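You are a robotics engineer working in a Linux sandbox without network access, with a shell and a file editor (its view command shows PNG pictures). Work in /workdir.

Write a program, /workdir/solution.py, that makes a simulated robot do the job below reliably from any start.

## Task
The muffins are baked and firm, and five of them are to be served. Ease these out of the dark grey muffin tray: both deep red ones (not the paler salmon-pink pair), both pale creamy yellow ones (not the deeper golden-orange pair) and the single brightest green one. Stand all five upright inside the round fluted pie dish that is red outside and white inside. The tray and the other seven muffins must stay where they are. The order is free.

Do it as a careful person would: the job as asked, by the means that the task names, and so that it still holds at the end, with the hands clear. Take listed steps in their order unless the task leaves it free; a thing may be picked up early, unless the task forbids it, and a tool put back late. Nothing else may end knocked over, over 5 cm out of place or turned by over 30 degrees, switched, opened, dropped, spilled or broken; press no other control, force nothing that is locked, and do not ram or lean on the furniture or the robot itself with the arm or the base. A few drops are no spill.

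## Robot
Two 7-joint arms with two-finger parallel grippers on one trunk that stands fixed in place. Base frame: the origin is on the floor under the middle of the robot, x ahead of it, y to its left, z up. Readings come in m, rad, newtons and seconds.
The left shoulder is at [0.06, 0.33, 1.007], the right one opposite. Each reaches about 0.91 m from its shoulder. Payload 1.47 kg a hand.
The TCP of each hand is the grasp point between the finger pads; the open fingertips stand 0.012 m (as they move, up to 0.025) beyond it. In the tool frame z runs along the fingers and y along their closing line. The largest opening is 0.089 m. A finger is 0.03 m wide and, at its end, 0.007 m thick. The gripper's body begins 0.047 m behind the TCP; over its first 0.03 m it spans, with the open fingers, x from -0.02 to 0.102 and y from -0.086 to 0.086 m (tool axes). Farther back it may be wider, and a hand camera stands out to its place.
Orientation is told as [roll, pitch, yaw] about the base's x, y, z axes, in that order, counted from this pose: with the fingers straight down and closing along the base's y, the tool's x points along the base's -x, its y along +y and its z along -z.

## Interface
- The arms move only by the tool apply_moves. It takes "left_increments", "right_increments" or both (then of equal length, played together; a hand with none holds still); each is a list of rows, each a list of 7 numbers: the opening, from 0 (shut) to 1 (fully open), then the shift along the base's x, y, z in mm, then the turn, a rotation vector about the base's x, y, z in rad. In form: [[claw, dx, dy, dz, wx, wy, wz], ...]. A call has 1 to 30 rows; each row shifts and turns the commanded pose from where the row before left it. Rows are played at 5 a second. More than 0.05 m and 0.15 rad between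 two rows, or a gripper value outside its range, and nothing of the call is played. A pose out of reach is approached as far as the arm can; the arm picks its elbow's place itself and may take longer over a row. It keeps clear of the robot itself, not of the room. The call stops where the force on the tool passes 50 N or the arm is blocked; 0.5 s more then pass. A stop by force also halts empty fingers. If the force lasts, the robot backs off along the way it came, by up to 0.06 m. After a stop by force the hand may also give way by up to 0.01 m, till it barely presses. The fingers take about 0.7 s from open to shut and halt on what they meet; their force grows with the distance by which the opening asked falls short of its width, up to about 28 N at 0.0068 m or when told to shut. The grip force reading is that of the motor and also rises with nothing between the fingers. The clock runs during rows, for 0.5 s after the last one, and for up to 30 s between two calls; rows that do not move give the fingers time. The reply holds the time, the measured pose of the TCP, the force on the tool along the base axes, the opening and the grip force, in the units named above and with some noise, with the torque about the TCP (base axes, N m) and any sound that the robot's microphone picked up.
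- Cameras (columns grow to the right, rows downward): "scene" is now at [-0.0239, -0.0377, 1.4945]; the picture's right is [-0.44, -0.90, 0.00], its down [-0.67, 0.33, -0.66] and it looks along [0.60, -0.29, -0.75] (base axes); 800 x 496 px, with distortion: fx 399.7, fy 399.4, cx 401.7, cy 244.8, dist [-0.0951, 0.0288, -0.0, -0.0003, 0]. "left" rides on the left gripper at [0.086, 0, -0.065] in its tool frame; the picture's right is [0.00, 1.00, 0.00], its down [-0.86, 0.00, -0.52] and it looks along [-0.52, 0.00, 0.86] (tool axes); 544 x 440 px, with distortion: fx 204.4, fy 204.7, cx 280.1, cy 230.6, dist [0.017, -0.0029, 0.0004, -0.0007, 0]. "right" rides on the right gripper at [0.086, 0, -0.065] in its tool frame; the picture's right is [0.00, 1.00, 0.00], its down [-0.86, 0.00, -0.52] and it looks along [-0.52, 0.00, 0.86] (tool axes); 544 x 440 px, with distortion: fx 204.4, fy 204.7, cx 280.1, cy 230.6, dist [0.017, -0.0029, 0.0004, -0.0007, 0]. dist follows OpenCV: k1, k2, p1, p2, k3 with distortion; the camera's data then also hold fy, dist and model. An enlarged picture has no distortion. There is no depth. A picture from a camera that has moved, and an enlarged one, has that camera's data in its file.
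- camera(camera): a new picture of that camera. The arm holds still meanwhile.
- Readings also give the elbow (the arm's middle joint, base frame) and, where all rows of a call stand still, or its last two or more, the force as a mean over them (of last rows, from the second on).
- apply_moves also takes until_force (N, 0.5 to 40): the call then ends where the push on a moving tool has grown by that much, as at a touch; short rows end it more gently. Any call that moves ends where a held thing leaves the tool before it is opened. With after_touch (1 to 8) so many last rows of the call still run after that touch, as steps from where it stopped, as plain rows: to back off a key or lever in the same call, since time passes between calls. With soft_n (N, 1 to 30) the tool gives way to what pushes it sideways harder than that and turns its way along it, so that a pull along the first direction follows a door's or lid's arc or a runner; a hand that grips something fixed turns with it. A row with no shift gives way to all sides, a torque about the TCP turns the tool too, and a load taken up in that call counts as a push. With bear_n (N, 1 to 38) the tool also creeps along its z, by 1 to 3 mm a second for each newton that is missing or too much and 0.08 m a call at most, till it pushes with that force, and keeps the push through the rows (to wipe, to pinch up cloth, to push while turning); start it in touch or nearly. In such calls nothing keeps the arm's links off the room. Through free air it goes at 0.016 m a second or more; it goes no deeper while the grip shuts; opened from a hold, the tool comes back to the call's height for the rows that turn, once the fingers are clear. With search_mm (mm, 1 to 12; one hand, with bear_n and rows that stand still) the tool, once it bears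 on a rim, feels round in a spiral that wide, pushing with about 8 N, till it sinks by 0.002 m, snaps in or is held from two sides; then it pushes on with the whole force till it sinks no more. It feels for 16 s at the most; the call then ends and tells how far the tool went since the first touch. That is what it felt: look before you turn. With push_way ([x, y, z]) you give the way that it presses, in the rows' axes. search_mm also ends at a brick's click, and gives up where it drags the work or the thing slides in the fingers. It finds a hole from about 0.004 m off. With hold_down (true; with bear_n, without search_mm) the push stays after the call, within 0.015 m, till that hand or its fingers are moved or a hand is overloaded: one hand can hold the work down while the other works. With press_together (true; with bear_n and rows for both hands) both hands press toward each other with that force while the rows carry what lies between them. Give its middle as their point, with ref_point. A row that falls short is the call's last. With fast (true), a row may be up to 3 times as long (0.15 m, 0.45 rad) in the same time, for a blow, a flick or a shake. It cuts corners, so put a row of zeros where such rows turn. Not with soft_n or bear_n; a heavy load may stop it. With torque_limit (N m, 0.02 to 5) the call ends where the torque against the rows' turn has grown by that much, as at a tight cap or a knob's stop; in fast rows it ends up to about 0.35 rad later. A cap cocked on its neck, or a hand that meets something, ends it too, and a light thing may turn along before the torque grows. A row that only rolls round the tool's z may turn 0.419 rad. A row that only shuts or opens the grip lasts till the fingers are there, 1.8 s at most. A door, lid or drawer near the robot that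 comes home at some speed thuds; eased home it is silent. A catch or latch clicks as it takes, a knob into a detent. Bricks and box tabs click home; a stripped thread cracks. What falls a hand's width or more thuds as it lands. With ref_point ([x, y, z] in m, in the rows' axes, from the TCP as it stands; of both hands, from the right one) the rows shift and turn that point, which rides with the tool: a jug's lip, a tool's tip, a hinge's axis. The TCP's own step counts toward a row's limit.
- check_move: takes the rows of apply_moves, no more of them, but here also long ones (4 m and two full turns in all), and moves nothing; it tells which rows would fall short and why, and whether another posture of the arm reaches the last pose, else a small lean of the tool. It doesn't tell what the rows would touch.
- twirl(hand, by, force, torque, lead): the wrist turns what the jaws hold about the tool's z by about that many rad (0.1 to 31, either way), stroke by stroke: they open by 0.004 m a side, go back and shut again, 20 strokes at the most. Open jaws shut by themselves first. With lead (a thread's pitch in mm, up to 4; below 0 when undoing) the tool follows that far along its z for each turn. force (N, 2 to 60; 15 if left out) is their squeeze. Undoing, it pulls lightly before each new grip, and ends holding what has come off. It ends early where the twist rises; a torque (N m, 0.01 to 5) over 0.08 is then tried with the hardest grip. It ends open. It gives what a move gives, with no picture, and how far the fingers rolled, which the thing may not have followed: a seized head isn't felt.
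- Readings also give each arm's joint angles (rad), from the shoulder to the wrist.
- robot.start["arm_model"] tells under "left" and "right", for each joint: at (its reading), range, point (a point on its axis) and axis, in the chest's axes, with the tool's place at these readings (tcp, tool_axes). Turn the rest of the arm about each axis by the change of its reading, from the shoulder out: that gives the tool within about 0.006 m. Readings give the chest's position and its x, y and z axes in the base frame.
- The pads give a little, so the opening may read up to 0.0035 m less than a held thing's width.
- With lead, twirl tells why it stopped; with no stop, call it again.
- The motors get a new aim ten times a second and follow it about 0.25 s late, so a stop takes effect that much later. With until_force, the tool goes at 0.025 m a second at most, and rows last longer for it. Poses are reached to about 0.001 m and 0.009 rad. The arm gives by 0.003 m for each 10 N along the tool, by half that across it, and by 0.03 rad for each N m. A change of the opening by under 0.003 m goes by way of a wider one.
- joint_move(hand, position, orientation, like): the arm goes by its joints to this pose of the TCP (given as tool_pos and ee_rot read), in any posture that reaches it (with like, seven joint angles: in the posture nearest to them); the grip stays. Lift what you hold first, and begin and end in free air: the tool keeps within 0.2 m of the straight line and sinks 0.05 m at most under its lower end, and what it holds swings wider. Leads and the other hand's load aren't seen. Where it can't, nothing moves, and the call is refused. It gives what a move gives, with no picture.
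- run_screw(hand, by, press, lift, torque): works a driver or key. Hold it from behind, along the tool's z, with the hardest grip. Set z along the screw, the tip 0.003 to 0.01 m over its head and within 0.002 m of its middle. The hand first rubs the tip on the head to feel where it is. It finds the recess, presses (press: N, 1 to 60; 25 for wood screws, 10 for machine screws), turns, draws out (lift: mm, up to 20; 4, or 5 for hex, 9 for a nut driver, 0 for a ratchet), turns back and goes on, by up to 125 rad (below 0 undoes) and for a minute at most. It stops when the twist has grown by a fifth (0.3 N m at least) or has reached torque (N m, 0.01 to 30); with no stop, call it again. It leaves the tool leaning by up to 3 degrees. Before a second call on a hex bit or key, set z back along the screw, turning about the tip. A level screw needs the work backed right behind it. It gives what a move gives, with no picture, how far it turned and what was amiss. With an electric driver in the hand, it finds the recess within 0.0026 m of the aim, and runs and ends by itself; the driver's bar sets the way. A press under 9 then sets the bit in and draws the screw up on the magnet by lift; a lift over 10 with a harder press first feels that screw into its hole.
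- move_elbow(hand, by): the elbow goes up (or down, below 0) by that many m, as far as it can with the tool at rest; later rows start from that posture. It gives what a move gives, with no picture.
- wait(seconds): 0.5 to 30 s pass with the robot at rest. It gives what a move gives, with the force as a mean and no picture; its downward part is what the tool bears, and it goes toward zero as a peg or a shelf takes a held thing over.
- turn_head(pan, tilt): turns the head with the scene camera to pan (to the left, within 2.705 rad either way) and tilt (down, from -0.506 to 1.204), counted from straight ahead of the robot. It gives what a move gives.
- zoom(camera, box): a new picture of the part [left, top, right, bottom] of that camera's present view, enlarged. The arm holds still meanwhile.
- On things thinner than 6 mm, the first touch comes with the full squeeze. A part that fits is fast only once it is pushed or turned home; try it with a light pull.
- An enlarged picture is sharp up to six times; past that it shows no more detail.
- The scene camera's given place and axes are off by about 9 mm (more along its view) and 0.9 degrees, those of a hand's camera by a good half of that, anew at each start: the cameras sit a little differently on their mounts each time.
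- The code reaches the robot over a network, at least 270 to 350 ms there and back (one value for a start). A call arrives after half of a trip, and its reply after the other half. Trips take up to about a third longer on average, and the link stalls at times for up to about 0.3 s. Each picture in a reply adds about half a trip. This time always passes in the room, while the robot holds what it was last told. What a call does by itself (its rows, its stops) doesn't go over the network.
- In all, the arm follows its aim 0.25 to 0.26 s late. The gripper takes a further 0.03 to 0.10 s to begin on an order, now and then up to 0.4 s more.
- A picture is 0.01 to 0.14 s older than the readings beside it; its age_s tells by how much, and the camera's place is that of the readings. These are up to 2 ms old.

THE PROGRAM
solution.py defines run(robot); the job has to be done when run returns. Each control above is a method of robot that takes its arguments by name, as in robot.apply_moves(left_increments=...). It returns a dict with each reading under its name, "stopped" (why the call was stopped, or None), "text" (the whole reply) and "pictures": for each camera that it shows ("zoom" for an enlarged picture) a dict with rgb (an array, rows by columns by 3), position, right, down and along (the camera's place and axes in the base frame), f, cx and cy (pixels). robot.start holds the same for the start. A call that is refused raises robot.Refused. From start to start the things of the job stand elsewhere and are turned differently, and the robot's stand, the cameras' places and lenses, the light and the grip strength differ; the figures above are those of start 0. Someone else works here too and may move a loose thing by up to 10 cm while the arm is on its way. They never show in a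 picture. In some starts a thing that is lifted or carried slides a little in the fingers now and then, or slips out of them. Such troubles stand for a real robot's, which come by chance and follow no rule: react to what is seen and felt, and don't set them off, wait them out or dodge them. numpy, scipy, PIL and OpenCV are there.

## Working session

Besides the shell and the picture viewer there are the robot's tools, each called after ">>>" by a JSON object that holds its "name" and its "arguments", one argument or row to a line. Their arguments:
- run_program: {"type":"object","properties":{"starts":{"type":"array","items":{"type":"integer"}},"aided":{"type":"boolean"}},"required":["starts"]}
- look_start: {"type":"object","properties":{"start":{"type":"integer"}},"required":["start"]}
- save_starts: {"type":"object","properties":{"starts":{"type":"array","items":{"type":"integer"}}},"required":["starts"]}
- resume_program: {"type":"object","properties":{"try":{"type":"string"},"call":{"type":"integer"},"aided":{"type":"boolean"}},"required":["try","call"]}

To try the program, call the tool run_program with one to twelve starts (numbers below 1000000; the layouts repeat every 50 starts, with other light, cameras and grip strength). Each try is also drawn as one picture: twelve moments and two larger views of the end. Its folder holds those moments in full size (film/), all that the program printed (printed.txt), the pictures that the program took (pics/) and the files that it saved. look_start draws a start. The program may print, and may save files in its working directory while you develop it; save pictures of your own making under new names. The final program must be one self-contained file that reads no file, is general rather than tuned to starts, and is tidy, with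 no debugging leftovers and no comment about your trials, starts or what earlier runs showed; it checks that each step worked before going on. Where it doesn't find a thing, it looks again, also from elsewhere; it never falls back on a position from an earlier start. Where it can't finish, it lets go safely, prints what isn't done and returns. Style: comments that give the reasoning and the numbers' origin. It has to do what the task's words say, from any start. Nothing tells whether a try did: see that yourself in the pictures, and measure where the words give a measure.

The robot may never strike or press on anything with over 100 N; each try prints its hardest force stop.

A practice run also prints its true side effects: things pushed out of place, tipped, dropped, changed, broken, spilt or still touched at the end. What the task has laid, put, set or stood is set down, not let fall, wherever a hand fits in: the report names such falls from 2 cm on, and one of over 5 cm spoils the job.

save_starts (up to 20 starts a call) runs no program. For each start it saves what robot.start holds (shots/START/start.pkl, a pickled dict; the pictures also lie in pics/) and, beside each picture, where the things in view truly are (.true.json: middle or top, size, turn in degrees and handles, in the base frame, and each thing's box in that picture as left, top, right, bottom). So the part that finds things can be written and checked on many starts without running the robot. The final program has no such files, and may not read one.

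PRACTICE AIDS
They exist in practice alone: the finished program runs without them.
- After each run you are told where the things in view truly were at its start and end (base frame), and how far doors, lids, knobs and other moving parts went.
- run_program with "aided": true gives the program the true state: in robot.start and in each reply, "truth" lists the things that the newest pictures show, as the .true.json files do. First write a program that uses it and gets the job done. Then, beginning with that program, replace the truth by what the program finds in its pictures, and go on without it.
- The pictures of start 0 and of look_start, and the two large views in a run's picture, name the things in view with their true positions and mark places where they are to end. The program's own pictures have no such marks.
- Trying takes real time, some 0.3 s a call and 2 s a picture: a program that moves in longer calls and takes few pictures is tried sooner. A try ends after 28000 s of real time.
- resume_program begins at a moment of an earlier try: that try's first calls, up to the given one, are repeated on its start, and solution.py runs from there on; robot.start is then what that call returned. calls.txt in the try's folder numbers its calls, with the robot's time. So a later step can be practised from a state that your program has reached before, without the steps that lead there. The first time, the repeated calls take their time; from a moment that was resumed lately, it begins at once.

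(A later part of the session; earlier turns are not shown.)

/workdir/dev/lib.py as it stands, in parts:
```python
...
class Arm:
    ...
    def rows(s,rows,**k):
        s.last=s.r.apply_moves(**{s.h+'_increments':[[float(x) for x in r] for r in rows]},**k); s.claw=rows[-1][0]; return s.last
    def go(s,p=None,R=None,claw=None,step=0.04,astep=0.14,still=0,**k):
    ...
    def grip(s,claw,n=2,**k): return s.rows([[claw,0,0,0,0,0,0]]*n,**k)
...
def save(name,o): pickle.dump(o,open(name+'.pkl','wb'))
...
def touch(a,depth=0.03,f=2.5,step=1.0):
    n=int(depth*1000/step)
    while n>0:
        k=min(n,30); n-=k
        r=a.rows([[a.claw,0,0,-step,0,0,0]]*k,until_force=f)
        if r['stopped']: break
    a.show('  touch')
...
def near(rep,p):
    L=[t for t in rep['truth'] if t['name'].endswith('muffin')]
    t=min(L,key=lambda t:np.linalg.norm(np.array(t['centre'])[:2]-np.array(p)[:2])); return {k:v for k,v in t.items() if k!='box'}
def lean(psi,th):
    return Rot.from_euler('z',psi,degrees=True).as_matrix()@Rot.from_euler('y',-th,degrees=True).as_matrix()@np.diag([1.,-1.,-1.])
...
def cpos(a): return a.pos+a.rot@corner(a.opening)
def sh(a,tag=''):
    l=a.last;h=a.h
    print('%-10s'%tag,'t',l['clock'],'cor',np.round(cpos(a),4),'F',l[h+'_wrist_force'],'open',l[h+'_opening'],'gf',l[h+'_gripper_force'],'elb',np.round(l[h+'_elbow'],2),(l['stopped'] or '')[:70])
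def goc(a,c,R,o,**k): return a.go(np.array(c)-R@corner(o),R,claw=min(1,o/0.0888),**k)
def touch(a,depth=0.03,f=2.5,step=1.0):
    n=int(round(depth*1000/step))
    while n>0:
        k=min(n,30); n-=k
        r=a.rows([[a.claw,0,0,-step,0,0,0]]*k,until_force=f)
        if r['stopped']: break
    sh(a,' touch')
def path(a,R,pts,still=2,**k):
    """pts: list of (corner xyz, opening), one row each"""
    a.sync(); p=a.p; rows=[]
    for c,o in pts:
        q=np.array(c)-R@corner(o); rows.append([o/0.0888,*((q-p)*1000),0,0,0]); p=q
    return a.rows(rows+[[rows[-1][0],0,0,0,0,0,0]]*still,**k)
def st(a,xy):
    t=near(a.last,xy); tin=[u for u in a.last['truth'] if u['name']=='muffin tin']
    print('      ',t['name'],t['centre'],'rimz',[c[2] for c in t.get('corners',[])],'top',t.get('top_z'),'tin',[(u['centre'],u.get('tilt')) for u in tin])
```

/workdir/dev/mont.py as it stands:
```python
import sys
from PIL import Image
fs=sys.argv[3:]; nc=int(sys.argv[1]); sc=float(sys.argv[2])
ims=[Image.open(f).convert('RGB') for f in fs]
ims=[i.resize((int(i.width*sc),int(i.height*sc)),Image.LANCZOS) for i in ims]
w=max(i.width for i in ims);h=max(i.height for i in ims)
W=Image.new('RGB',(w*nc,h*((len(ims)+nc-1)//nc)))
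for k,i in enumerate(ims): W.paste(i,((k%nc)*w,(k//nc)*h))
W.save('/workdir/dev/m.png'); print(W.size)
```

```bash
cd /workdir; d=$(ls -d runs/* | tail -1); cat $d/printed.txt; python3 dev/mont.py 4 0.75 $(ls $d/pics/*.png | grep -v 000_)
```

```text
over       t 9.0 cor [ 0.52   -0.2888  1.0023] F [0.4, 0.0, 0.5] open 0.0641 gf 0.1 elb [ 0.   -0.43  1.28] 
0.996 0.062 t 11.2 cor [ 0.5189 -0.2879  0.9965] F [-0.6, 0.5, 0.4] open 0.0621 gf 0.3 elb [ 0.   -0.43  1.28] 
       yellow muffin [0.519, -0.288, 0.988] rimz [0.995, 0.995, 0.995, 0.995] top 1.007 tin [([0.519, -0.33, 0.982], 0)]
0.993 0.058 t 12.8 cor [ 0.5193 -0.2877  0.9944] F [0.3, 0.8, 1.0] open 0.058 gf 0.0 elb [ 0.   -0.43  1.28] 
       yellow muffin [0.519, -0.288, 0.986] rimz [0.993, 0.994, 0.993, 0.993] top 1.005 tin [([0.519, -0.33, 0.98], 0)]
0.990 0.054 t 14.5 cor [ 0.5189 -0.2881  0.9913] F [1.1, 0.1, 3.2] open 0.054 gf 0.1 elb [ 0.   -0.43  1.28] 
       yellow muffin [0.518, -0.288, 0.986] rimz [0.993, 0.993, 0.993, 0.992] top 1.005 tin [([0.519, -0.33, 0.98], 0)]
0.987 0.050 t 16.2 cor [ 0.5178 -0.288   0.9875] F [1.1, -0.4, 4.4] open 0.0492 gf 0.9 elb [ 0.   -0.43  1.28] 
       yellow muffin [0.518, -0.288, 0.986] rimz [0.993, 0.994, 0.992, 0.992] top 1.004 tin [([0.519, -0.33, 0.981], 0)]
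0.987 0.046 t 17.8 cor [ 0.5181 -0.2879  0.987 ] F [-0.1, 0.8, 4.0] open 0.046 gf 1.5 elb [ 0.   -0.43  1.28] 
       yellow muffin [0.518, -0.288, 0.987] rimz [0.995, 0.995, 0.994, 0.994] top 1.006 tin [([0.519, -0.33, 0.982], 0)]
lift 14    t 21.0 cor [ 0.5196 -0.2871  0.9997] F [0.2, 0.2, 0.1] open 0.0455 gf 0.5 elb [-0.   -0.44  1.28] 
       yellow muffin [0.518, -0.288, 0.995] rimz [0.998, 0.997, 1.0, 0.998] top 1.015 tin [([0.519, -0.33, 0.982], 0)]
lift 44    t 23.5 cor [ 0.52   -0.2874  1.0298] F [0.3, -0.3, -0.5] open 0.0455 gf 0.2 elb [-0.   -0.43  1.28] 
       yellow muffin [0.519, -0.288, 1.025] rimz [1.028, 1.029, 1.035, 1.035] top 1.044 tin [([0.519, -0.33, 0.982], 0)]
       yellow muffin [0.519, -0.288, 1.025] rimz [1.028, 1.029, 1.035, 1.035] top 1.044 tin [([0.519, -0.33, 0.982], 0)]
over       t 32.3 cor [ 0.5164 -0.3728  1.0026] F [0.0, -0.6, -0.1] open 0.0644 gf 0.1 elb [-0.01 -0.44  1.27] 
0.996 0.062 t 34.0 cor [ 0.5205 -0.3717  0.9962] F [-0.5, -0.2, 1.0] open 0.0625 gf 0.3 elb [-0.   -0.45  1.28] 
       bright green muffin [0.519, -0.372, 0.988] rimz [0.995, 0.995, 0.995, 0.995] top 1.006 tin [([0.519, -0.33, 0.982], 0)]
0.993 0.056 t 35.6 cor [ 0.5193 -0.3715  0.9929] F [2.3, -0.8, 1.6] open 0.0568 gf 0.0 elb [-0.   -0.45  1.27] 
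       bright green muffin [0.519, -0.372, 0.987] rimz [0.994, 0.994, 0.994, 0.994] top 1.005 tin [([0.519, -0.33, 0.98], 0)]
0.990 0.056 t 37.3 cor [ 0.5193 -0.3717  0.9901] F [0.9, 0.6, 2.8] open 0.056 gf 0.0 elb [-0.   -0.45  1.27] 
       bright green muffin [0.519, -0.373, 0.985] rimz [0.992, 0.992, 0.991, 0.992] top 1.003 tin [([0.519, -0.33, 0.979], 0)]
0.987 0.052 t 38.9 cor [ 0.5192 -0.3722  0.9868] F [0.1, -0.4, 4.1] open 0.0519 gf 0.3 elb [-0.   -0.45  1.27] 
       bright green muffin [0.519, -0.373, 0.986] rimz [0.987, 0.992, 0.993, 0.992] top 1.004 tin [([0.519, -0.33, 0.98], 0)]
0.984 0.048 t 40.6 cor [ 0.5191 -0.3721  0.9843] F [0.8, 0.7, 5.5] open 0.0481 gf 2.0 elb [ 0.   -0.45  1.27] 
       bright green muffin [0.519, -0.373, 0.987] rimz [0.988, 0.995, 0.987, 0.988] top 1.005 tin [([0.519, -0.33, 0.982], 0)]
0.984 0.044 t 42.4 cor [ 0.5195 -0.3719  0.984 ] F [-0.6, 0.7, 5.6] open 0.0439 gf 2.9 elb [-0.   -0.45  1.27] 
       bright green muffin [0.519, -0.373, 0.987] rimz [0.988, 0.994, 0.994, 0.988] top 1.006 tin [([0.519, -0.33, 0.982], 0)]
0.984 0.040 t 44.1 cor [ 0.5196 -0.3718  0.9841] F [-0.3, 0.3, 5.5] open 0.0404 gf 3.4 elb [-0.   -0.45  1.28] 
       bright green muffin [0.519, -0.372, 0.987] rimz [0.995, 0.994, 0.995, 0.995] top 1.006 tin [([0.519, -0.33, 0.982], 0)]
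lift 14    t 47.3 cor [ 0.5185 -0.3721  0.9959] F [0.2, -0.3, -0.6] open 0.0398 gf 1.7 elb [-0.   -0.45  1.27] 
       bright green muffin [0.518, -0.372, 0.994] rimz [0.996, 1.003, 0.999, 0.999] top 1.013 tin [([0.519, -0.33, 0.982], 0)]
lift 44    t 49.8 cor [ 0.5188 -0.373   1.0262] F [-0.2, -0.8, -0.5] open 0.0398 gf 2.2 elb [-0.01 -0.45  1.27] 
       bright green muffin [0.519, -0.373, 1.024] rimz [1.027, 1.033, 1.028, 1.028] top 1.042 tin [([0.519, -0.33, 0.982], 0)]
       bright green muffin [0.519, -0.373, 1.024] rimz [1.027, 1.033, 1.028, 1.028] top 1.042 tin [([0.519, -0.33, 0.982], 0)]
over       t 59.0 cor [ 0.4364 -0.2876  1.0017] F [0.4, -1.0, 0.4] open 0.0642 gf 0.1 elb [ 0.03 -0.37  1.3 ] 
0.996 0.062 t 60.6 cor [ 0.4362 -0.2884  0.9966] F [0.1, -0.4, 0.9] open 0.0625 gf 0.2 elb [ 0.03 -0.37  1.3 ] 
       red muffin [0.435, -0.288, 0.988] rimz [0.994, 0.995, 0.995, 0.995] top 1.006 tin [([0.518, -0.33, 0.982], 0)]
0.995 0.054 t 62.5 cor [ 0.4354 -0.2882  0.9946] F [0.5, 0.2, 1.2] open 0.0544 gf 0.5 elb [ 0.03 -0.38  1.3 ] 
       red muffin [0.435, -0.288, 0.986] rimz [0.993, 0.993, 0.993, 0.993] top 1.004 tin [([0.518, -0.33, 0.98], 0)]
0.993 0.050 t 64.2 cor [ 0.4369 -0.2879  0.9939] F [0.4, 0.1, 2.2] open 0.05 gf 0.0 elb [ 0.03 -0.37  1.3 ] 
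       red muffin [0.437, -0.289, 0.985] rimz [0.991, 0.992, 0.992, 0.992] top 1.003 tin [([0.518, -0.33, 0.979], 0)]
0.990 0.046 t 65.8 cor [ 0.436  -0.2877  0.9924] F [1.7, 0.0, 4.0] open 0.0453 gf 1.7 elb [ 0.03 -0.37  1.3 ] 
       red muffin [0.436, -0.288, 0.984] rimz [0.99, 0.99, 0.991, 0.991] top 1.002 tin [([0.518, -0.33, 0.978], 0)]
0.988 0.042 t 67.5 cor [ 0.4361 -0.2881  0.9902] F [-0.4, 0.6, 8.1] open 0.0425 gf 2.6 elb [ 0.03 -0.37  1.3 ] 
       red muffin [0.436, -0.289, 0.982] rimz [0.988, 0.988, 0.989, 0.989] top 0.999 tin [([0.518, -0.33, 0.976], 0)]
0.988 0.038 t 69.1 cor [ 0.4368 -0.2886  0.9898] F [-0.6, -1.8, 10.5] open 0.039 gf 4.8 elb [ 0.03 -0.37  1.3 ] 
       red muffin [0.436, -0.289, 0.981] rimz [0.987, 0.987, 0.988, 0.988] top 0.999 tin [([0.518, -0.33, 0.975], 0)]
lift 14    t 72.3 cor [ 0.4352 -0.2886  0.9977] F [0.2, 0.3, 1.2] open 0.0381 gf 2.0 elb [ 0.03 -0.37  1.3 ] 
       red muffin [0.435, -0.289, 0.988] rimz [0.994, 0.995, 0.995, 0.995] top 1.006 tin [([0.518, -0.33, 0.982], 0)]
lift 44    t 73.8 cor [ 0.4354 -0.2892  1.0067] F [0.3, -1.0, 0.6] open 0.0374 gf 0.1 elb [ 0.03 -0.37  1.3 ] stopped in row 4 (right hand): the held thing left the tool; the comma
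       red muffin [0.435, -0.289, 0.989] rimz [0.995, 0.996, 0.996, 0.995] top 1.006 tin [([0.518, -0.33, 0.982], 0)]
       red muffin [0.435, -0.289, 0.989] rimz [0.995, 0.996, 0.996, 0.995] top 1.006 tin [([0.518, -0.33, 0.982], 0)]
(1632, 662)
```

View /workdir/dev/m.png

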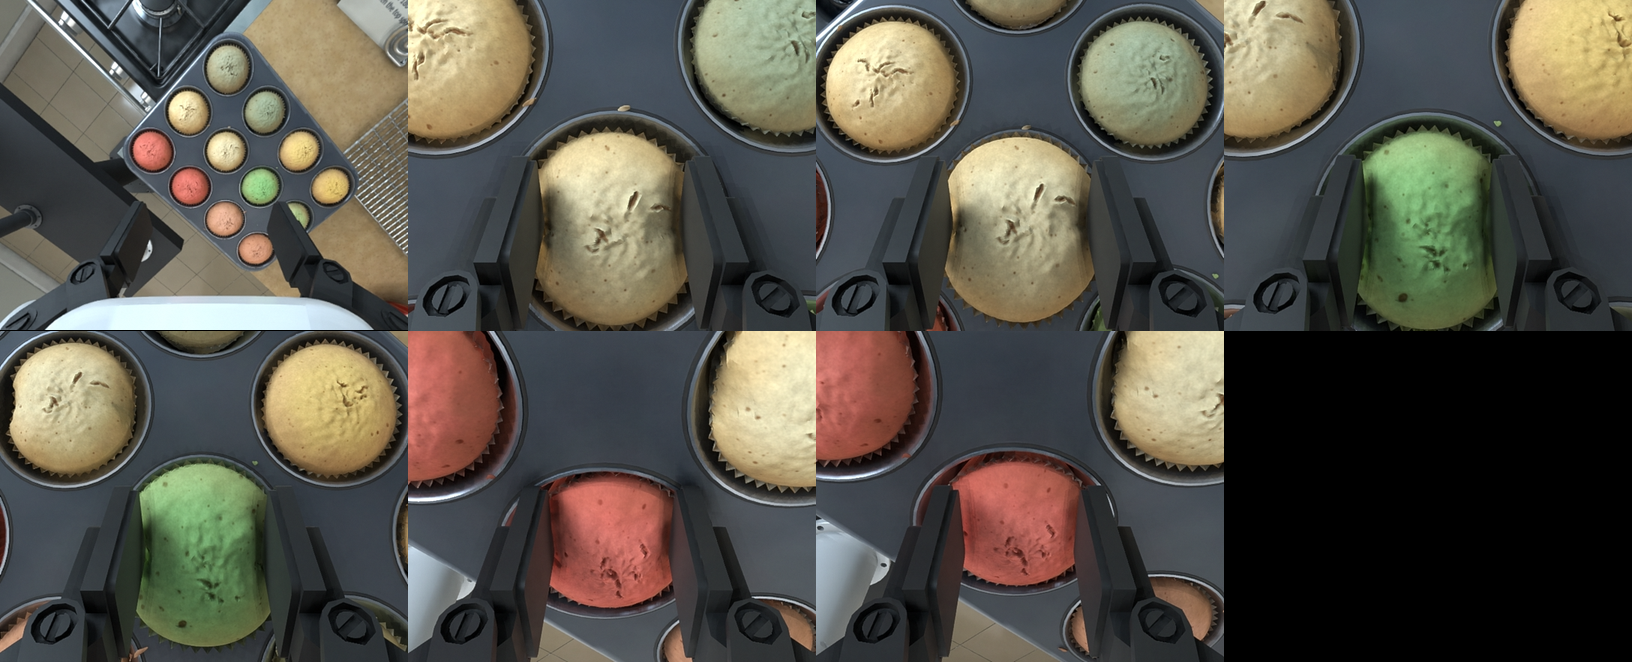

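```bash
cd /workdir; cat >> dev/lib.py <<'E'
import time
LOG=[]
def snap(a,tag,box=None):
    t=time.time()
    r=a.r.camera(camera='right') if box is None else a.r.zoom(camera='right',box=box)
    d=dict(a.last); d.update(r); d['tag']=tag; LOG.append(d); 
    print('   snap',tag,'real %.1f'%(time.time()-t),[k for k in r if k not in ('text',)][:5],len(r))
    return d
E
cat > dev/e6.py <<'E'
def run(robot):
    T0=time.time()
    a=Arm(robot)
    S=robot.start['truth']
    tin=np.array([t for t in S if t['name']=='muffin tin'][0]['centre'])
    dish=np.array([t for t in S if t['name']=='pie dish'][0]['top'])
    LOG.append(dict(robot.start,tag='start'))
    a.go([tin[0]-0.04,tin[1],1.17],lean(120,15),step=0.045,astep=0.149); sh(a); print(time.time()-T0); snap(a,'s1')
    a.go([tin[0]-0.03,tin[1]-0.03,1.15],lean(50,31),step=0.045,astep=0.149); sh(a); print(time.time()-T0); snap(a,'s2')
    V=[('red muffin',0,40,[(0.996,0.062),(0.993,0.058),(0.990,0.054),(0.987,0.050)],0.049),
       ('red muffin',1,45,[(0.996,0.062),(0.993,0.058),(0.990,0.054),(0.987,0.051),(0.984,0.048)],0.045),
       ('yellow muffin',0,45,[(0.996,0.062),(0.993,0.058),(0.990,0.054),(0.987,0.051),(0.984,0.048),(0.981,0.046)],0.045),
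       ('yellow muffin',1,45,[(0.996,0.062),(0.993,0.058),(0.990,0.055),(0.987,0.053),(0.984,0.051),(0.981,0.049)],0.045),
       ('bright green muffin',0,45,[(0.996,0.062),(0.993,0.058),(0.990,0.054),(0.987,0.051),(0.984,0.048),(0.981,0.046),(0.978,0.044)],0.042)]
    M={}
    for t in LOG[-1]['truth']: M.setdefault(t['name'],[]).append(t['centre'])
    az=np.degrees(np.arctan2(dish[1]+0.33,dish[0]-0.06))
    psd=az+np.interp(np.hypot(dish[1]+0.33,dish[0]-0.06),[0.45,0.62],[50,0])
    for k,(nm,i,th,seq,oc) in enumerate(V):
        x,y,_=sorted(M[nm],key=lambda c:c[1])[i]
        x,y,_=near(a.last,(x,y))['centre'] if k==0 else (x,y,0)
        R=lean(50,th)
        goc(a,[x,y,1.04],R,0.066,step=0.045,astep=0.149); sh(a,'hover'); d=snap(a,'hover%d'%k)
        x,y,_=near(d,(x,y))['centre']
        goc(a,[x,y,1.002],R,0.064,step=0.02); sh(a,'over')
        path(a,R,[([x,y,z],o) for z,o in seq],still=1); sh(a,'in'); st(a,(x,y))
        if seq[-1][1]-oc>0.0015: path(a,R,[([x,y,seq[-1][0]],oc)],still=1); sh(a,'shut'); st(a,(x,y))
        a.rows([[a.claw,0,0,4,0,0,0]]*5+[[a.claw,0,0,10,0,0,0]]*4); sh(a,'lift'); st(a,(x,y)); print(time.time()-T0)
        d=snap(a,'held%d'%k)
        rel=cpos(a)[2]-near(d,(x,y))['centre'][2]; print('REL',round(rel,4))
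        if rel>0.02: continue
        R=lean(psd,th)
        goc(a,[dish[0],dish[1],1.045],R,oc,step=0.04,astep=0.14); sh(a,'dish'); d=snap(a,'dish%d'%k); st(a,cpos(a))
        dish=np.array([t for t in d['truth'] if t['name']=='pie dish'][0]['top'])
        an=np.radians(psd+[0,72,-72,144,-144][k]); q=dish[:2]+0.063*np.array([np.cos(an),np.sin(an)])
        goc(a,[*q,1.03],R,oc); goc(a,[*q,0.98],R,oc,step=0.02); sh(a,'low'); st(a,q)
        touch(a,0.02,f=1.5,step=2); st(a,q)
        a.grip(0.066/0.0888,2); sh(a,'open'); st(a,q)
        goc(a,[*q,1.06],R,0.066,step=0.02); st(a,q); snap(a,'placed%d'%k); print(time.time()-T0)
    goc(a,[dish[0],dish[1],1.13],lean(psd,31),0.0888); snap(a,'end'); snap(a,'endz',[190,140,370,300])
    save('log',LOG)
E
cat dev/lib.py dev/e6.py > solution.py
```

```text
(no output)
```

>>> {"name": "run_program", "arguments": {
  "starts": [7,12],
  "aided": true
}}

```text
start 7: the program crashed; ended at 6 s after 4 calls; force stops 0; side effects: none; picture: runs/008_start7/film.png
truly, at the start (base frame, m): bright green muffin middle [0.519, -0.372, 0.989]; pie dish top [0.472, -0.892, 0.947], turned 92.0 degrees; yellow muffin middle [0.519, -0.288, 0.989]; yellow muffin middle [0.519, -0.205, 0.989]; red muffin middle [0.436, -0.288, 0.989]; red muffin middle [0.436, -0.204, 0.988]; pink muffin middle [0.436, -0.372, 0.989]; muffin tin middle [0.519, -0.33, 0.982], turned -90.0 degrees; olive green muffin middle [0.603, -0.205, 0.989]; oven glove middle [0.519, -0.329, 0.954], turned 0.0 degrees; olive green muffin middle [0.603, -0.288, 0.989]; pink muffin middle [0.435, -0.454, 0.987]; cooker oven dial middle [0.477, 0.15, 0.825], turned to 0.0 degrees (shut 0.0, open 260.0); cooker back right knob middle [0.477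, 0.015, 0.825], turned to 0.0 degrees (shut 0.0, open 160.0); orange muffin middle [0.603, -0.372, 0.989]; pale green muffin middle [0.519, -0.455, 0.988]
truly, at the end (base frame, m): bright green muffin middle [0.519, -0.372, 0.989]; pie dish top [0.472, -0.892, 0.947], turned 92.0 degrees; yellow muffin middle [0.519, -0.288, 0.989]; yellow muffin middle [0.519, -0.205, 0.989]; red muffin middle [0.436, -0.288, 0.989]; red muffin middle [0.436, -0.204, 0.988]; muffin tin middle [0.519, -0.33, 0.982], turned -90.0 degrees; pink muffin middle [0.436, -0.372, 0.989]; pale green muffin middle [0.519, -0.455, 0.988]; pink muffin middle [0.435, -0.454, 0.987]; orange muffin middle [0.603, -0.372, 0.989]; oven glove middle [0.519, -0.329, 0.954], turned 0.0 degrees; olive green muffin middle [0.603, -0.288, 0.989]; orange muffin middle [0.603, -0.455, 0.989]; olive green muffin middle [0.603, -0.205, 0.989]; cooker oven dial middle [0.477, 0.15, 0.825], turned to 0.0 degrees (shut 0.0, open 260.0)
truly, parts that move: cooker oven dial turns from 0 (shut) to 260 (open) degrees: 0 at the start, 0 to 0 on the way, 0 at the end; cooker back right knob turns from 0 (shut) to 160 (open) degrees: 0 at the start, 0 to 0 on the way, 0 at the end
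           t 2.4 cor [ 0.4841 -0.34    1.1557] F [0.5, 0.0, -0.4] open 0.0888 gf 0.0 elb [ 0.11 -0.34  1.3 ] 
4.579342842102051
   snap s1 real 2.4 ['stopped', 'taken', 'truth', 'pictures'] 5
           t 5.6 cor [ 0.4856 -0.3648  1.1297] F [0.5, 0.2, 0.3] open 0.0888 gf 0.1 elb [-0.01 -0.41  1.29] 
10.531821489334106
   snap s2 real 2.7 ['stopped', 'taken', 'truth', 'pictures'] 5
Traceback (most recent call last):
  File "solution.py", line 98, in run
    for t in LOG[-1]['truth']: M.setdefault(t['name'],[]).append(t['centre'])
                                                                 ~^^^^^^^^^^
KeyError: 'centre'

start 12: the program crashed; ended at 6 s after 4 calls; force stops 0; side effects: none; picture: runs/008_start12/film.png
truly, at the start (base frame, m): bright green muffin middle [0.519, -0.122, 0.989]; pie dish top [0.462, -0.432, 0.947], turned -2.0 degrees; yellow muffin middle [0.519, -0.038, 0.989]; yellow muffin middle [0.519, 0.045, 0.989]; red muffin middle [0.436, -0.038, 0.989]; red muffin middle [0.436, 0.046, 0.988]; pink muffin middle [0.436, -0.122, 0.989]; muffin tin middle [0.519, -0.08, 0.982], turned -90.0 degrees; pink muffin middle [0.435, -0.204, 0.987]; oven glove middle [0.519, -0.079, 0.954], turned 0.0 degrees; pale green muffin middle [0.52, -0.205, 0.988]; olive green muffin middle [0.603, -0.038, 0.989]; olive green muffin middle [0.603, 0.045, 0.989]; orange muffin middle [0.603, -0.122, 0.989]; cooker back right knob middle [0.477, 0.265, 0.825], turned to 0.0 degrees (shut 0.0, open 160.0); orange muffin middle [0.603, -0.205, 0.989]
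truly, at the end (base frame, m): bright green muffin middle [0.519, -0.122, 0.989]; pie dish top [0.462, -0.432, 0.947], turned -2.0 degrees; yellow muffin middle [0.519, -0.038, 0.989]; yellow muffin middle [0.519, 0.045, 0.989]; red muffin middle [0.436, -0.038, 0.989]; red muffin middle [0.436, 0.046, 0.988]; muffin tin middle [0.519, -0.08, 0.982], turned -90.0 degrees; pink muffin middle [0.436, -0.122, 0.989]; pale green muffin middle [0.52, -0.205, 0.988]; pink muffin middle [0.435, -0.204, 0.987]; orange muffin middle [0.603, -0.122, 0.989]; oven glove middle [0.519, -0.079, 0.954], turned 0.0 degrees; olive green muffin middle [0.603, -0.038, 0.989]; orange muffin middle [0.603, -0.205, 0.989]; olive green muffin middle [0.603, 0.045, 0.989]; pie dish middle [0.462, -0.432, 0.962], turned -2.0 degrees
truly, parts that move: cooker back right knob turns from 0 (shut) to 160 (open) degrees: 0 at the start, 0 to 0 on the way, 0 at the end
           t 2.4 cor [ 0.4841 -0.0888  1.1535] F [-0.3, 0.2, -0.3] open 0.089 gf 0.1 elb [ 0.14 -0.3   1.29] 
3.6409263610839844
   snap s1 real 2.6 ['stopped', 'taken', 'truth', 'pictures'] 5
           t 5.6 cor [ 0.4853 -0.1147  1.1318] F [0.3, 0.2, 0.2] open 0.089 gf 0.1 elb [ 0.02 -0.35  1.3 ] 
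10.086824893951416
   snap s2 real 2.8 ['stopped', 'taken', 'truth', 'pictures'] 5
Traceback (most recent call last):
  File "solution.py", line 98, in run
    for t in LOG[-1]['truth']: M.setdefault(t['name'],[]).append(t['centre'])
                                                                 ~^^^^^^^^^^
KeyError: 'centre'
```

```bash
cd /workdir; for d in $(ls -d runs/* | tail -2); do echo $d; cut -c1-170 $d/printed.txt | grep -v snap; done; grep snap $d/printed.txt | head -3
```

```text
runs/008_start12
           t 2.4 cor [ 0.4841 -0.0888  1.1535] F [-0.3, 0.2, -0.3] open 0.089 gf 0.1 elb [ 0.14 -0.3   1.29] 
3.6409263610839844
           t 5.6 cor [ 0.4853 -0.1147  1.1318] F [0.3, 0.2, 0.2] open 0.089 gf 0.1 elb [ 0.02 -0.35  1.3 ] 
10.086824893951416
Traceback (most recent call last):
  File "solution.py", line 98, in run
    for t in LOG[-1]['truth']: M.setdefault(t['name'],[]).append(t['centre'])
                                                                 ~^^^^^^^^^^
KeyError: 'centre'
runs/008_start7
           t 2.4 cor [ 0.4841 -0.34    1.1557] F [0.5, 0.0, -0.4] open 0.0888 gf 0.0 elb [ 0.11 -0.34  1.3 ] 
4.579342842102051
           t 5.6 cor [ 0.4856 -0.3648  1.1297] F [0.5, 0.2, 0.3] open 0.0888 gf 0.1 elb [-0.01 -0.41  1.29] 
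10.531821489334106
Traceback (most recent call last):
  File "solution.py", line 98, in run
    for t in LOG[-1]['truth']: M.setdefault(t['name'],[]).append(t['centre'])
                                                                 ~^^^^^^^^^^
KeyError: 'centre'
   snap s1 real 2.4 ['stopped', 'taken', 'truth', 'pictures'] 5
   snap s2 real 2.7 ['stopped', 'taken', 'truth', 'pictures'] 5
```

```bash
cd /workdir; python3 - <<'E'
s=open('dev/e6.py').read()
s=s.replace("M.setdefault(t['name'],[]).append(t['centre'])","M.setdefault(t['name'],[]).append(t.get('centre'))")
s=s.replace("dish=np.array([t for t in d['truth'] if t['name']=='pie dish'][0]['top'])","dd=[t for t in d['truth'] if t['name']=='pie dish']; print(dd if k==0 else ''); dish=np.array(dd[0].get('top',dd[0].get('centre')))")
s=s.replace("def run(robot):","def run(robot):\n    try: run2(robot)\n    finally: save('log',LOG)\ndef run2(robot):")
open('dev/e6.py','w').write(s)
E
cat dev/lib.py dev/e6.py > solution.py
```

```text
(no output)
```

>>> {"name": "run_program", "arguments": {
  "starts": [7,12],
  "aided": true
}}

```text
start 7: the program ran to its end; ended at 122 s after 72 calls; force stops 0; side effects: none; picture: runs/009_start7/film.png
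truly, at the start (base frame, m): bright green muffin middle [0.519, -0.372, 0.989]; pie dish top [0.472, -0.892, 0.947], turned 92.0 degrees; yellow muffin middle [0.519, -0.288, 0.989]; yellow muffin middle [0.519, -0.205, 0.989]; red muffin middle [0.436, -0.288, 0.989]; red muffin middle [0.436, -0.204, 0.988]; pink muffin middle [0.436, -0.372, 0.989]; muffin tin middle [0.519, -0.33, 0.982], turned -90.0 degrees; olive green muffin middle [0.603, -0.205, 0.989]; oven glove middle [0.519, -0.329, 0.954], turned 0.0 degrees; olive green muffin middle [0.603, -0.288, 0.989]; pink muffin middle [0.435, -0.454, 0.987]; cooker oven dial middle [0.477, 0.15, 0.825], turned to 0.0 degrees (shut 0.0, open 260.0); cooker back right knob middle [0.477, 0.015, 0.825], turned to 0.0 degrees (shut 0.0, open 160.0); orange muffin middle [0.603, -0.372, 0.989]; pale green muffin middle [0.519, -0.455, 0.988]
truly, at the end (base frame, m): bright green muffin middle [0.412, -0.875, 0.965]; pie dish top [0.472, -0.892, 0.947], turned 92.0 degrees; yellow muffin middle [0.435, -0.945, 0.965]; yellow muffin middle [0.472, -0.828, 0.966]; red muffin middle [0.436, -0.288, 0.989]; red muffin middle [0.47, -0.885, 0.965]; pie dish middle [0.472, -0.892, 0.962], turned 92.0 degrees; wooden coaster middle [0.48, -1.15, 0.944], turned -90.0 degrees; side plate middle [0.75, -0.975, 0.95], turned -90.0 degrees; cooker oven dial middle [0.477, 0.15, 0.825], turned to 0.0 degrees (shut 0.0, open 260.0); cooker back right knob middle [0.477, 0.015, 0.825], turned to 0.0 degrees (shut 0.0, open 160.0); large burner cap middle [0.64, 0.007, 0.901], turned -90.0 degrees; large burner crown middle [0.64, 0.007, 0.892], turned -90.0 degrees; cooker back left knob middle [0.477, 0.285, 0.825],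 turned to 0.0 degrees (shut 0.0, open 160.0); cooker front right knob middle [0.477, -0.075, 0.825], turned to 0.0 degrees (shut 0.0, open 160.0); lid middle [0.48, -1.3, 1.118], turned -90.0 degrees
truly, parts that move: cooker oven dial turns from 0 (shut) to 260 (open) degrees: 0 at the start, 0 to 0 on the way, 0 at the end; cooker back right knob turns from 0 (shut) to 160 (open) degrees: 0 at the start, 0 to 0 on the way, 0 at the end; cooker front right knob turns from 0 (shut) to 160 (open) degrees: 0 at the start, 0 to 0 on the way, 0 at the end; cooker back left knob turns from 0 (shut) to 160 (open) degrees: 0 at the start, 0 to 0 on the way, 0 at the end; top drawer slides from 0 (shut) to 615 (open) mm: 0 at the start, 0 to 0 on the way, 0 at the end
pped', 'taken', 'truth', 'pictures'] 5
335.2519462108612
hover      t 97.9 cor [ 0.5204 -0.3713  1.038 ] F [0.9, 0.1, -0.2] open 0.0658 gf 0.0 elb [-0.   -0.44  1.27] 
   snap hover4 real 2.3 ['stopped', 'taken', 'truth', 'pictures'] 5
over       t 99.7 cor [ 0.5186 -0.3719  1.0042] F [-0.5, -0.3, 0.3] open 0.0645 gf 0.1 elb [ 0.   -0.45  1.28] 
in         t 102.2 cor [ 0.5193 -0.3732  0.9808] F [0.8, -0.1, 7.8] open 0.044 gf 2.9 elb [ 0.01 -0.45  1.27] 
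       bright green muffin [0.519, -0.374, 0.982] rimz [0.982, 0.992, 0.989, 0.988] top 1.001 tin [([0.52, -0.331, 0.98], 4)]
shut       t 103.5 cor [ 0.5188 -0.3725  0.9791] F [-0.1, -2.3, 8.1] open 0.042 gf 3.5 elb [ 0.01 -0.45  1.28] 
       bright green muffin [0.519, -0.373, 0.98] rimz [0.981, 0.99, 0.987, 0.987] top 0.999 tin [([0.52, -0.331, 0.978], 3)]
lift       t 106.1 cor [ 0.5187 -0.3716  1.0348] F [0.2, -0.1, 0.9] open 0.0415 gf 1.0 elb [-0.01 -0.44  1.27] 
       bright green muffin [0.518, -0.373, 1.031] rimz [1.036, 1.036, 1.034, 1.033] top 1.05 tin [([0.519, -0.33, 0.982], 0)]
383.85199332237244
   snap held4 real 2.8 ['stopped', 'taken', 'truth', 'pictures'] 5
REL 0.0038
dish       t 110.1 cor [ 0.4687 -0.8901  1.047 ] F [0.3, 0.0, 0.4] open 0.0415 gf 1.5 elb [ 0.22 -0.37  1.25] 
   snap dish4 real 3.4 ['stopped', 'taken', 'truth', 'pictures'] 5
       bright green muffin [0.467, -0.889, 1.042] rimz [1.046, 1.042, 1.047, 1.045] top 1.062 tin []

low        t 113.4 cor [ 0.4118 -0.8748  0.9802] F [0.1, 0.0, 0.5] open 0.0415 gf 1.4 elb [ 0.18 -0.38  1.27] 
       bright green muffin [0.411, -0.874, 0.976] rimz [0.98, 0.98, 0.979, 0.979] top 0.995 tin []
 touch     t 115.8 cor [ 0.4121 -0.8753  0.9683] F [0.7, 0.1, 0.9] open 0.0415 gf 2.0 elb [ 0.19 -0.38  1.27] stopped in row 8 (right hand): the force on the tool changed by as muc
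       bright green muffin [0.411, -0.875, 0.965] rimz [0.973, 0.973, 0.972, 0.972] top 0.984 tin []
open       t 117.3 cor [ 0.4105 -0.8731  0.971 ] F [0.3, -0.3, 0.2] open 0.0658 gf 0.0 elb [ 0.19 -0.38  1.27] 
       bright green muffin [0.412, -0.875, 0.965] rimz [0.972, 0.973, 0.972, 0.966] top 0.984 tin []
       bright green muffin [0.412, -0.875, 0.965] rimz [0.972, 0.973, 0.972, 0.966] top 0.984 tin []
   snap placed4 real 2.1 ['stopped', 'taken', 'truth', 'pictures'] 5
430.009152173996
   snap end real 1.9 ['stopped', 'taken', 'truth', 'pictures'] 5
   snap endz real 2.2 ['stopped', '2.77 times; it has an f, cx and cy of its own', 'truth', 'pictures'] 5

start 12: the program ran to its end; ended at 98 s after 64 calls; force stops 0; side effects: none; picture: runs/009_start12/film.png
truly, at the start (base frame, m): bright green muffin middle [0.519, -0.122, 0.989]; pie dish top [0.462, -0.432, 0.947], turned -2.0 degrees; yellow muffin middle [0.519, -0.038, 0.989]; yellow muffin middle [0.519, 0.045, 0.989]; red muffin middle [0.436, -0.038, 0.989]; red muffin middle [0.436, 0.046, 0.988]; pink muffin middle [0.436, -0.122, 0.989]; muffin tin middle [0.519, -0.08, 0.982], turned -90.0 degrees; pink muffin middle [0.435, -0.204, 0.987]; oven glove middle [0.519, -0.079, 0.954], turned 0.0 degrees; pale green muffin middle [0.52, -0.205, 0.988]; olive green muffin middle [0.603, -0.038, 0.989]; olive green muffin middle [0.603, 0.045, 0.989]; orange muffin middle [0.603, -0.122, 0.989]; cooker back right knob middle [0.477, 0.265, 0.825], turned to 0.0 degrees (shut 0.0, open 160.0); orange muffin middle [0.603, -0.205, 0.989]
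truly, at the end (base frame, m): bright green muffin middle [0.442, -0.493, 0.965]; pie dish top [0.462, -0.432, 0.947], turned -2.0 degrees; yellow muffin middle [0.512, -0.468, 0.965]; yellow muffin middle [0.398, -0.432, 0.965]; red muffin middle [0.436, -0.038, 0.989]; red muffin middle [0.437, 0.048, 0.988]; pie dish middle [0.462, -0.432, 0.962], turned -2.0 degrees; pink muffin middle [0.434, -0.204, 0.987]; pale green muffin middle [0.519, -0.206, 0.988]; orange muffin middle [0.602, -0.207, 0.989]; pink muffin middle [0.436, -0.122, 0.989]; cooling rack middle [0.77, -0.4, 0.949], turned -90.0 degrees; orange muffin middle [0.603, -0.124, 0.989]; muffin tin middle [0.519, -0.08, 0.982], turned -90.0 degrees; oven glove middle [0.519, -0.079, 0.954], turned 0.0 degrees; cooker back right knob middle [0.477, 0.265, 0.825], turned to 0.0 degrees (shut 0.0, open 160.0)
truly, parts that move: cooker back right knob turns from 0 (shut) to 160 (open) degrees: 0 at the start, 0 to 0 on the way, 0 at the end; cooker front right knob turns from 0 (shut) to 160 (open) degrees: 0 at the start, 0 to 0 on the way, 0 at the end; top drawer slides from 0 (shut) to 615 (open) mm: 0 at the start, 0 to 0 on the way, 0 at the end
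[0.0, 0.0, 0.8] open 0.0657 gf 0.1 elb [ 0.02 -0.37  1.3 ] 
   snap hover4 real 2.3 ['stopped', 'taken', 'truth', 'pictures'] 5
over       t 76.4 cor [ 0.5202 -0.122   1.0013] F [-0.2, 0.9, 0.3] open 0.0633 gf 0.0 elb [ 0.04 -0.36  1.3 ] 
in         t 78.8 cor [ 0.5197 -0.1219  0.9828] F [-0.6, -0.1, 7.5] open 0.0437 gf 2.8 elb [ 0.04 -0.36  1.3 ] 
       bright green muffin [0.519, -0.123, 0.984] rimz [0.984, 0.993, 0.991, 0.99] top 1.002 tin [([0.519, -0.081, 0.982], 4)]
shut       t 80.1 cor [ 0.5196 -0.1221  0.9796] F [-0.3, -1.2, 8.3] open 0.0427 gf 2.6 elb [ 0.04 -0.37  1.3 ] 
       bright green muffin [0.519, -0.123, 0.981] rimz [0.981, 0.99, 0.988, 0.988] top 1.0 tin [([0.519, -0.081, 0.979], 3)]
lift       t 82.8 cor [ 0.5182 -0.1222  1.0335] F [-0.8, -0.2, 0.0] open 0.0422 gf 1.9 elb [ 0.02 -0.37  1.3 ] 
       bright green muffin [0.517, -0.123, 1.03] rimz [1.035, 1.036, 1.039, 1.032] top 1.049 tin [([0.519, -0.08, 0.982], 0)]
343.6933469772339
   snap held4 real 3.1 ['stopped', 'taken', 'truth', 'pictures'] 5
REL 0.0035
dish       t 85.9 cor [ 0.4612 -0.4313  1.0455] F [-0.3, -0.5, -0.4] open 0.0416 gf 1.5 elb [-0.08 -0.39  1.26] 
   snap dish4 real 3.2 ['stopped', 'taken', 'truth', 'pictures'] 5
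       bright green muffin [0.46, -0.432, 1.042] rimz [1.048, 1.049, 1.05, 1.049] top 1.06 tin [([0.519, -0.08, 0.982], 0)]

low        t 89.2 cor [ 0.4421 -0.4917  0.9791] F [0.5, -0.1, -0.4] open 0.0416 gf 1.8 elb [-0.06 -0.4   1.27] 
       bright green muffin [0.441, -0.493, 0.975] rimz [0.981, 0.982, 0.984, 0.977] top 0.994 tin [([0.519, -0.08, 0.982], 0)]
 touch     t 91.6 cor [ 0.4426 -0.4921  0.9677] F [-0.9, -0.1, 0.5] open 0.0419 gf 1.6 elb [-0.06 -0.4   1.27] stopped in row 8 (right hand): the force on the tool changed by as muc
       bright green muffin [0.442, -0.493, 0.965] rimz [0.972, 0.972, 0.973, 0.972] top 0.984 tin [([0.519, -0.08, 0.982], 0)]
open       t 93.1 cor [ 0.4404 -0.4936  0.9703] F [-0.3, 0.2, -0.2] open 0.066 gf 0.0 elb [-0.06 -0.4   1.27] 
       bright green muffin [0.442, -0.493, 0.965] rimz [0.973, 0.972, 0.972, 0.972] top 0.984 tin [([0.519, -0.08, 0.982], 0)]
       bright green muffin [0.442, -0.493, 0.965] rimz [0.973, 0.972, 0.972, 0.972] top 0.984 tin []
   snap placed4 real 2.2 ['stopped', 'taken', 'truth', 'pictures'] 5
387.06214118003845
   snap end real 2.3 ['stopped', 'taken', 'truth', 'pictures'] 5
   snap endz real 2.0 ['stopped', '2.77 times; it has an f, cx and cy of its own', 'truth', 'pictures'] 5
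```

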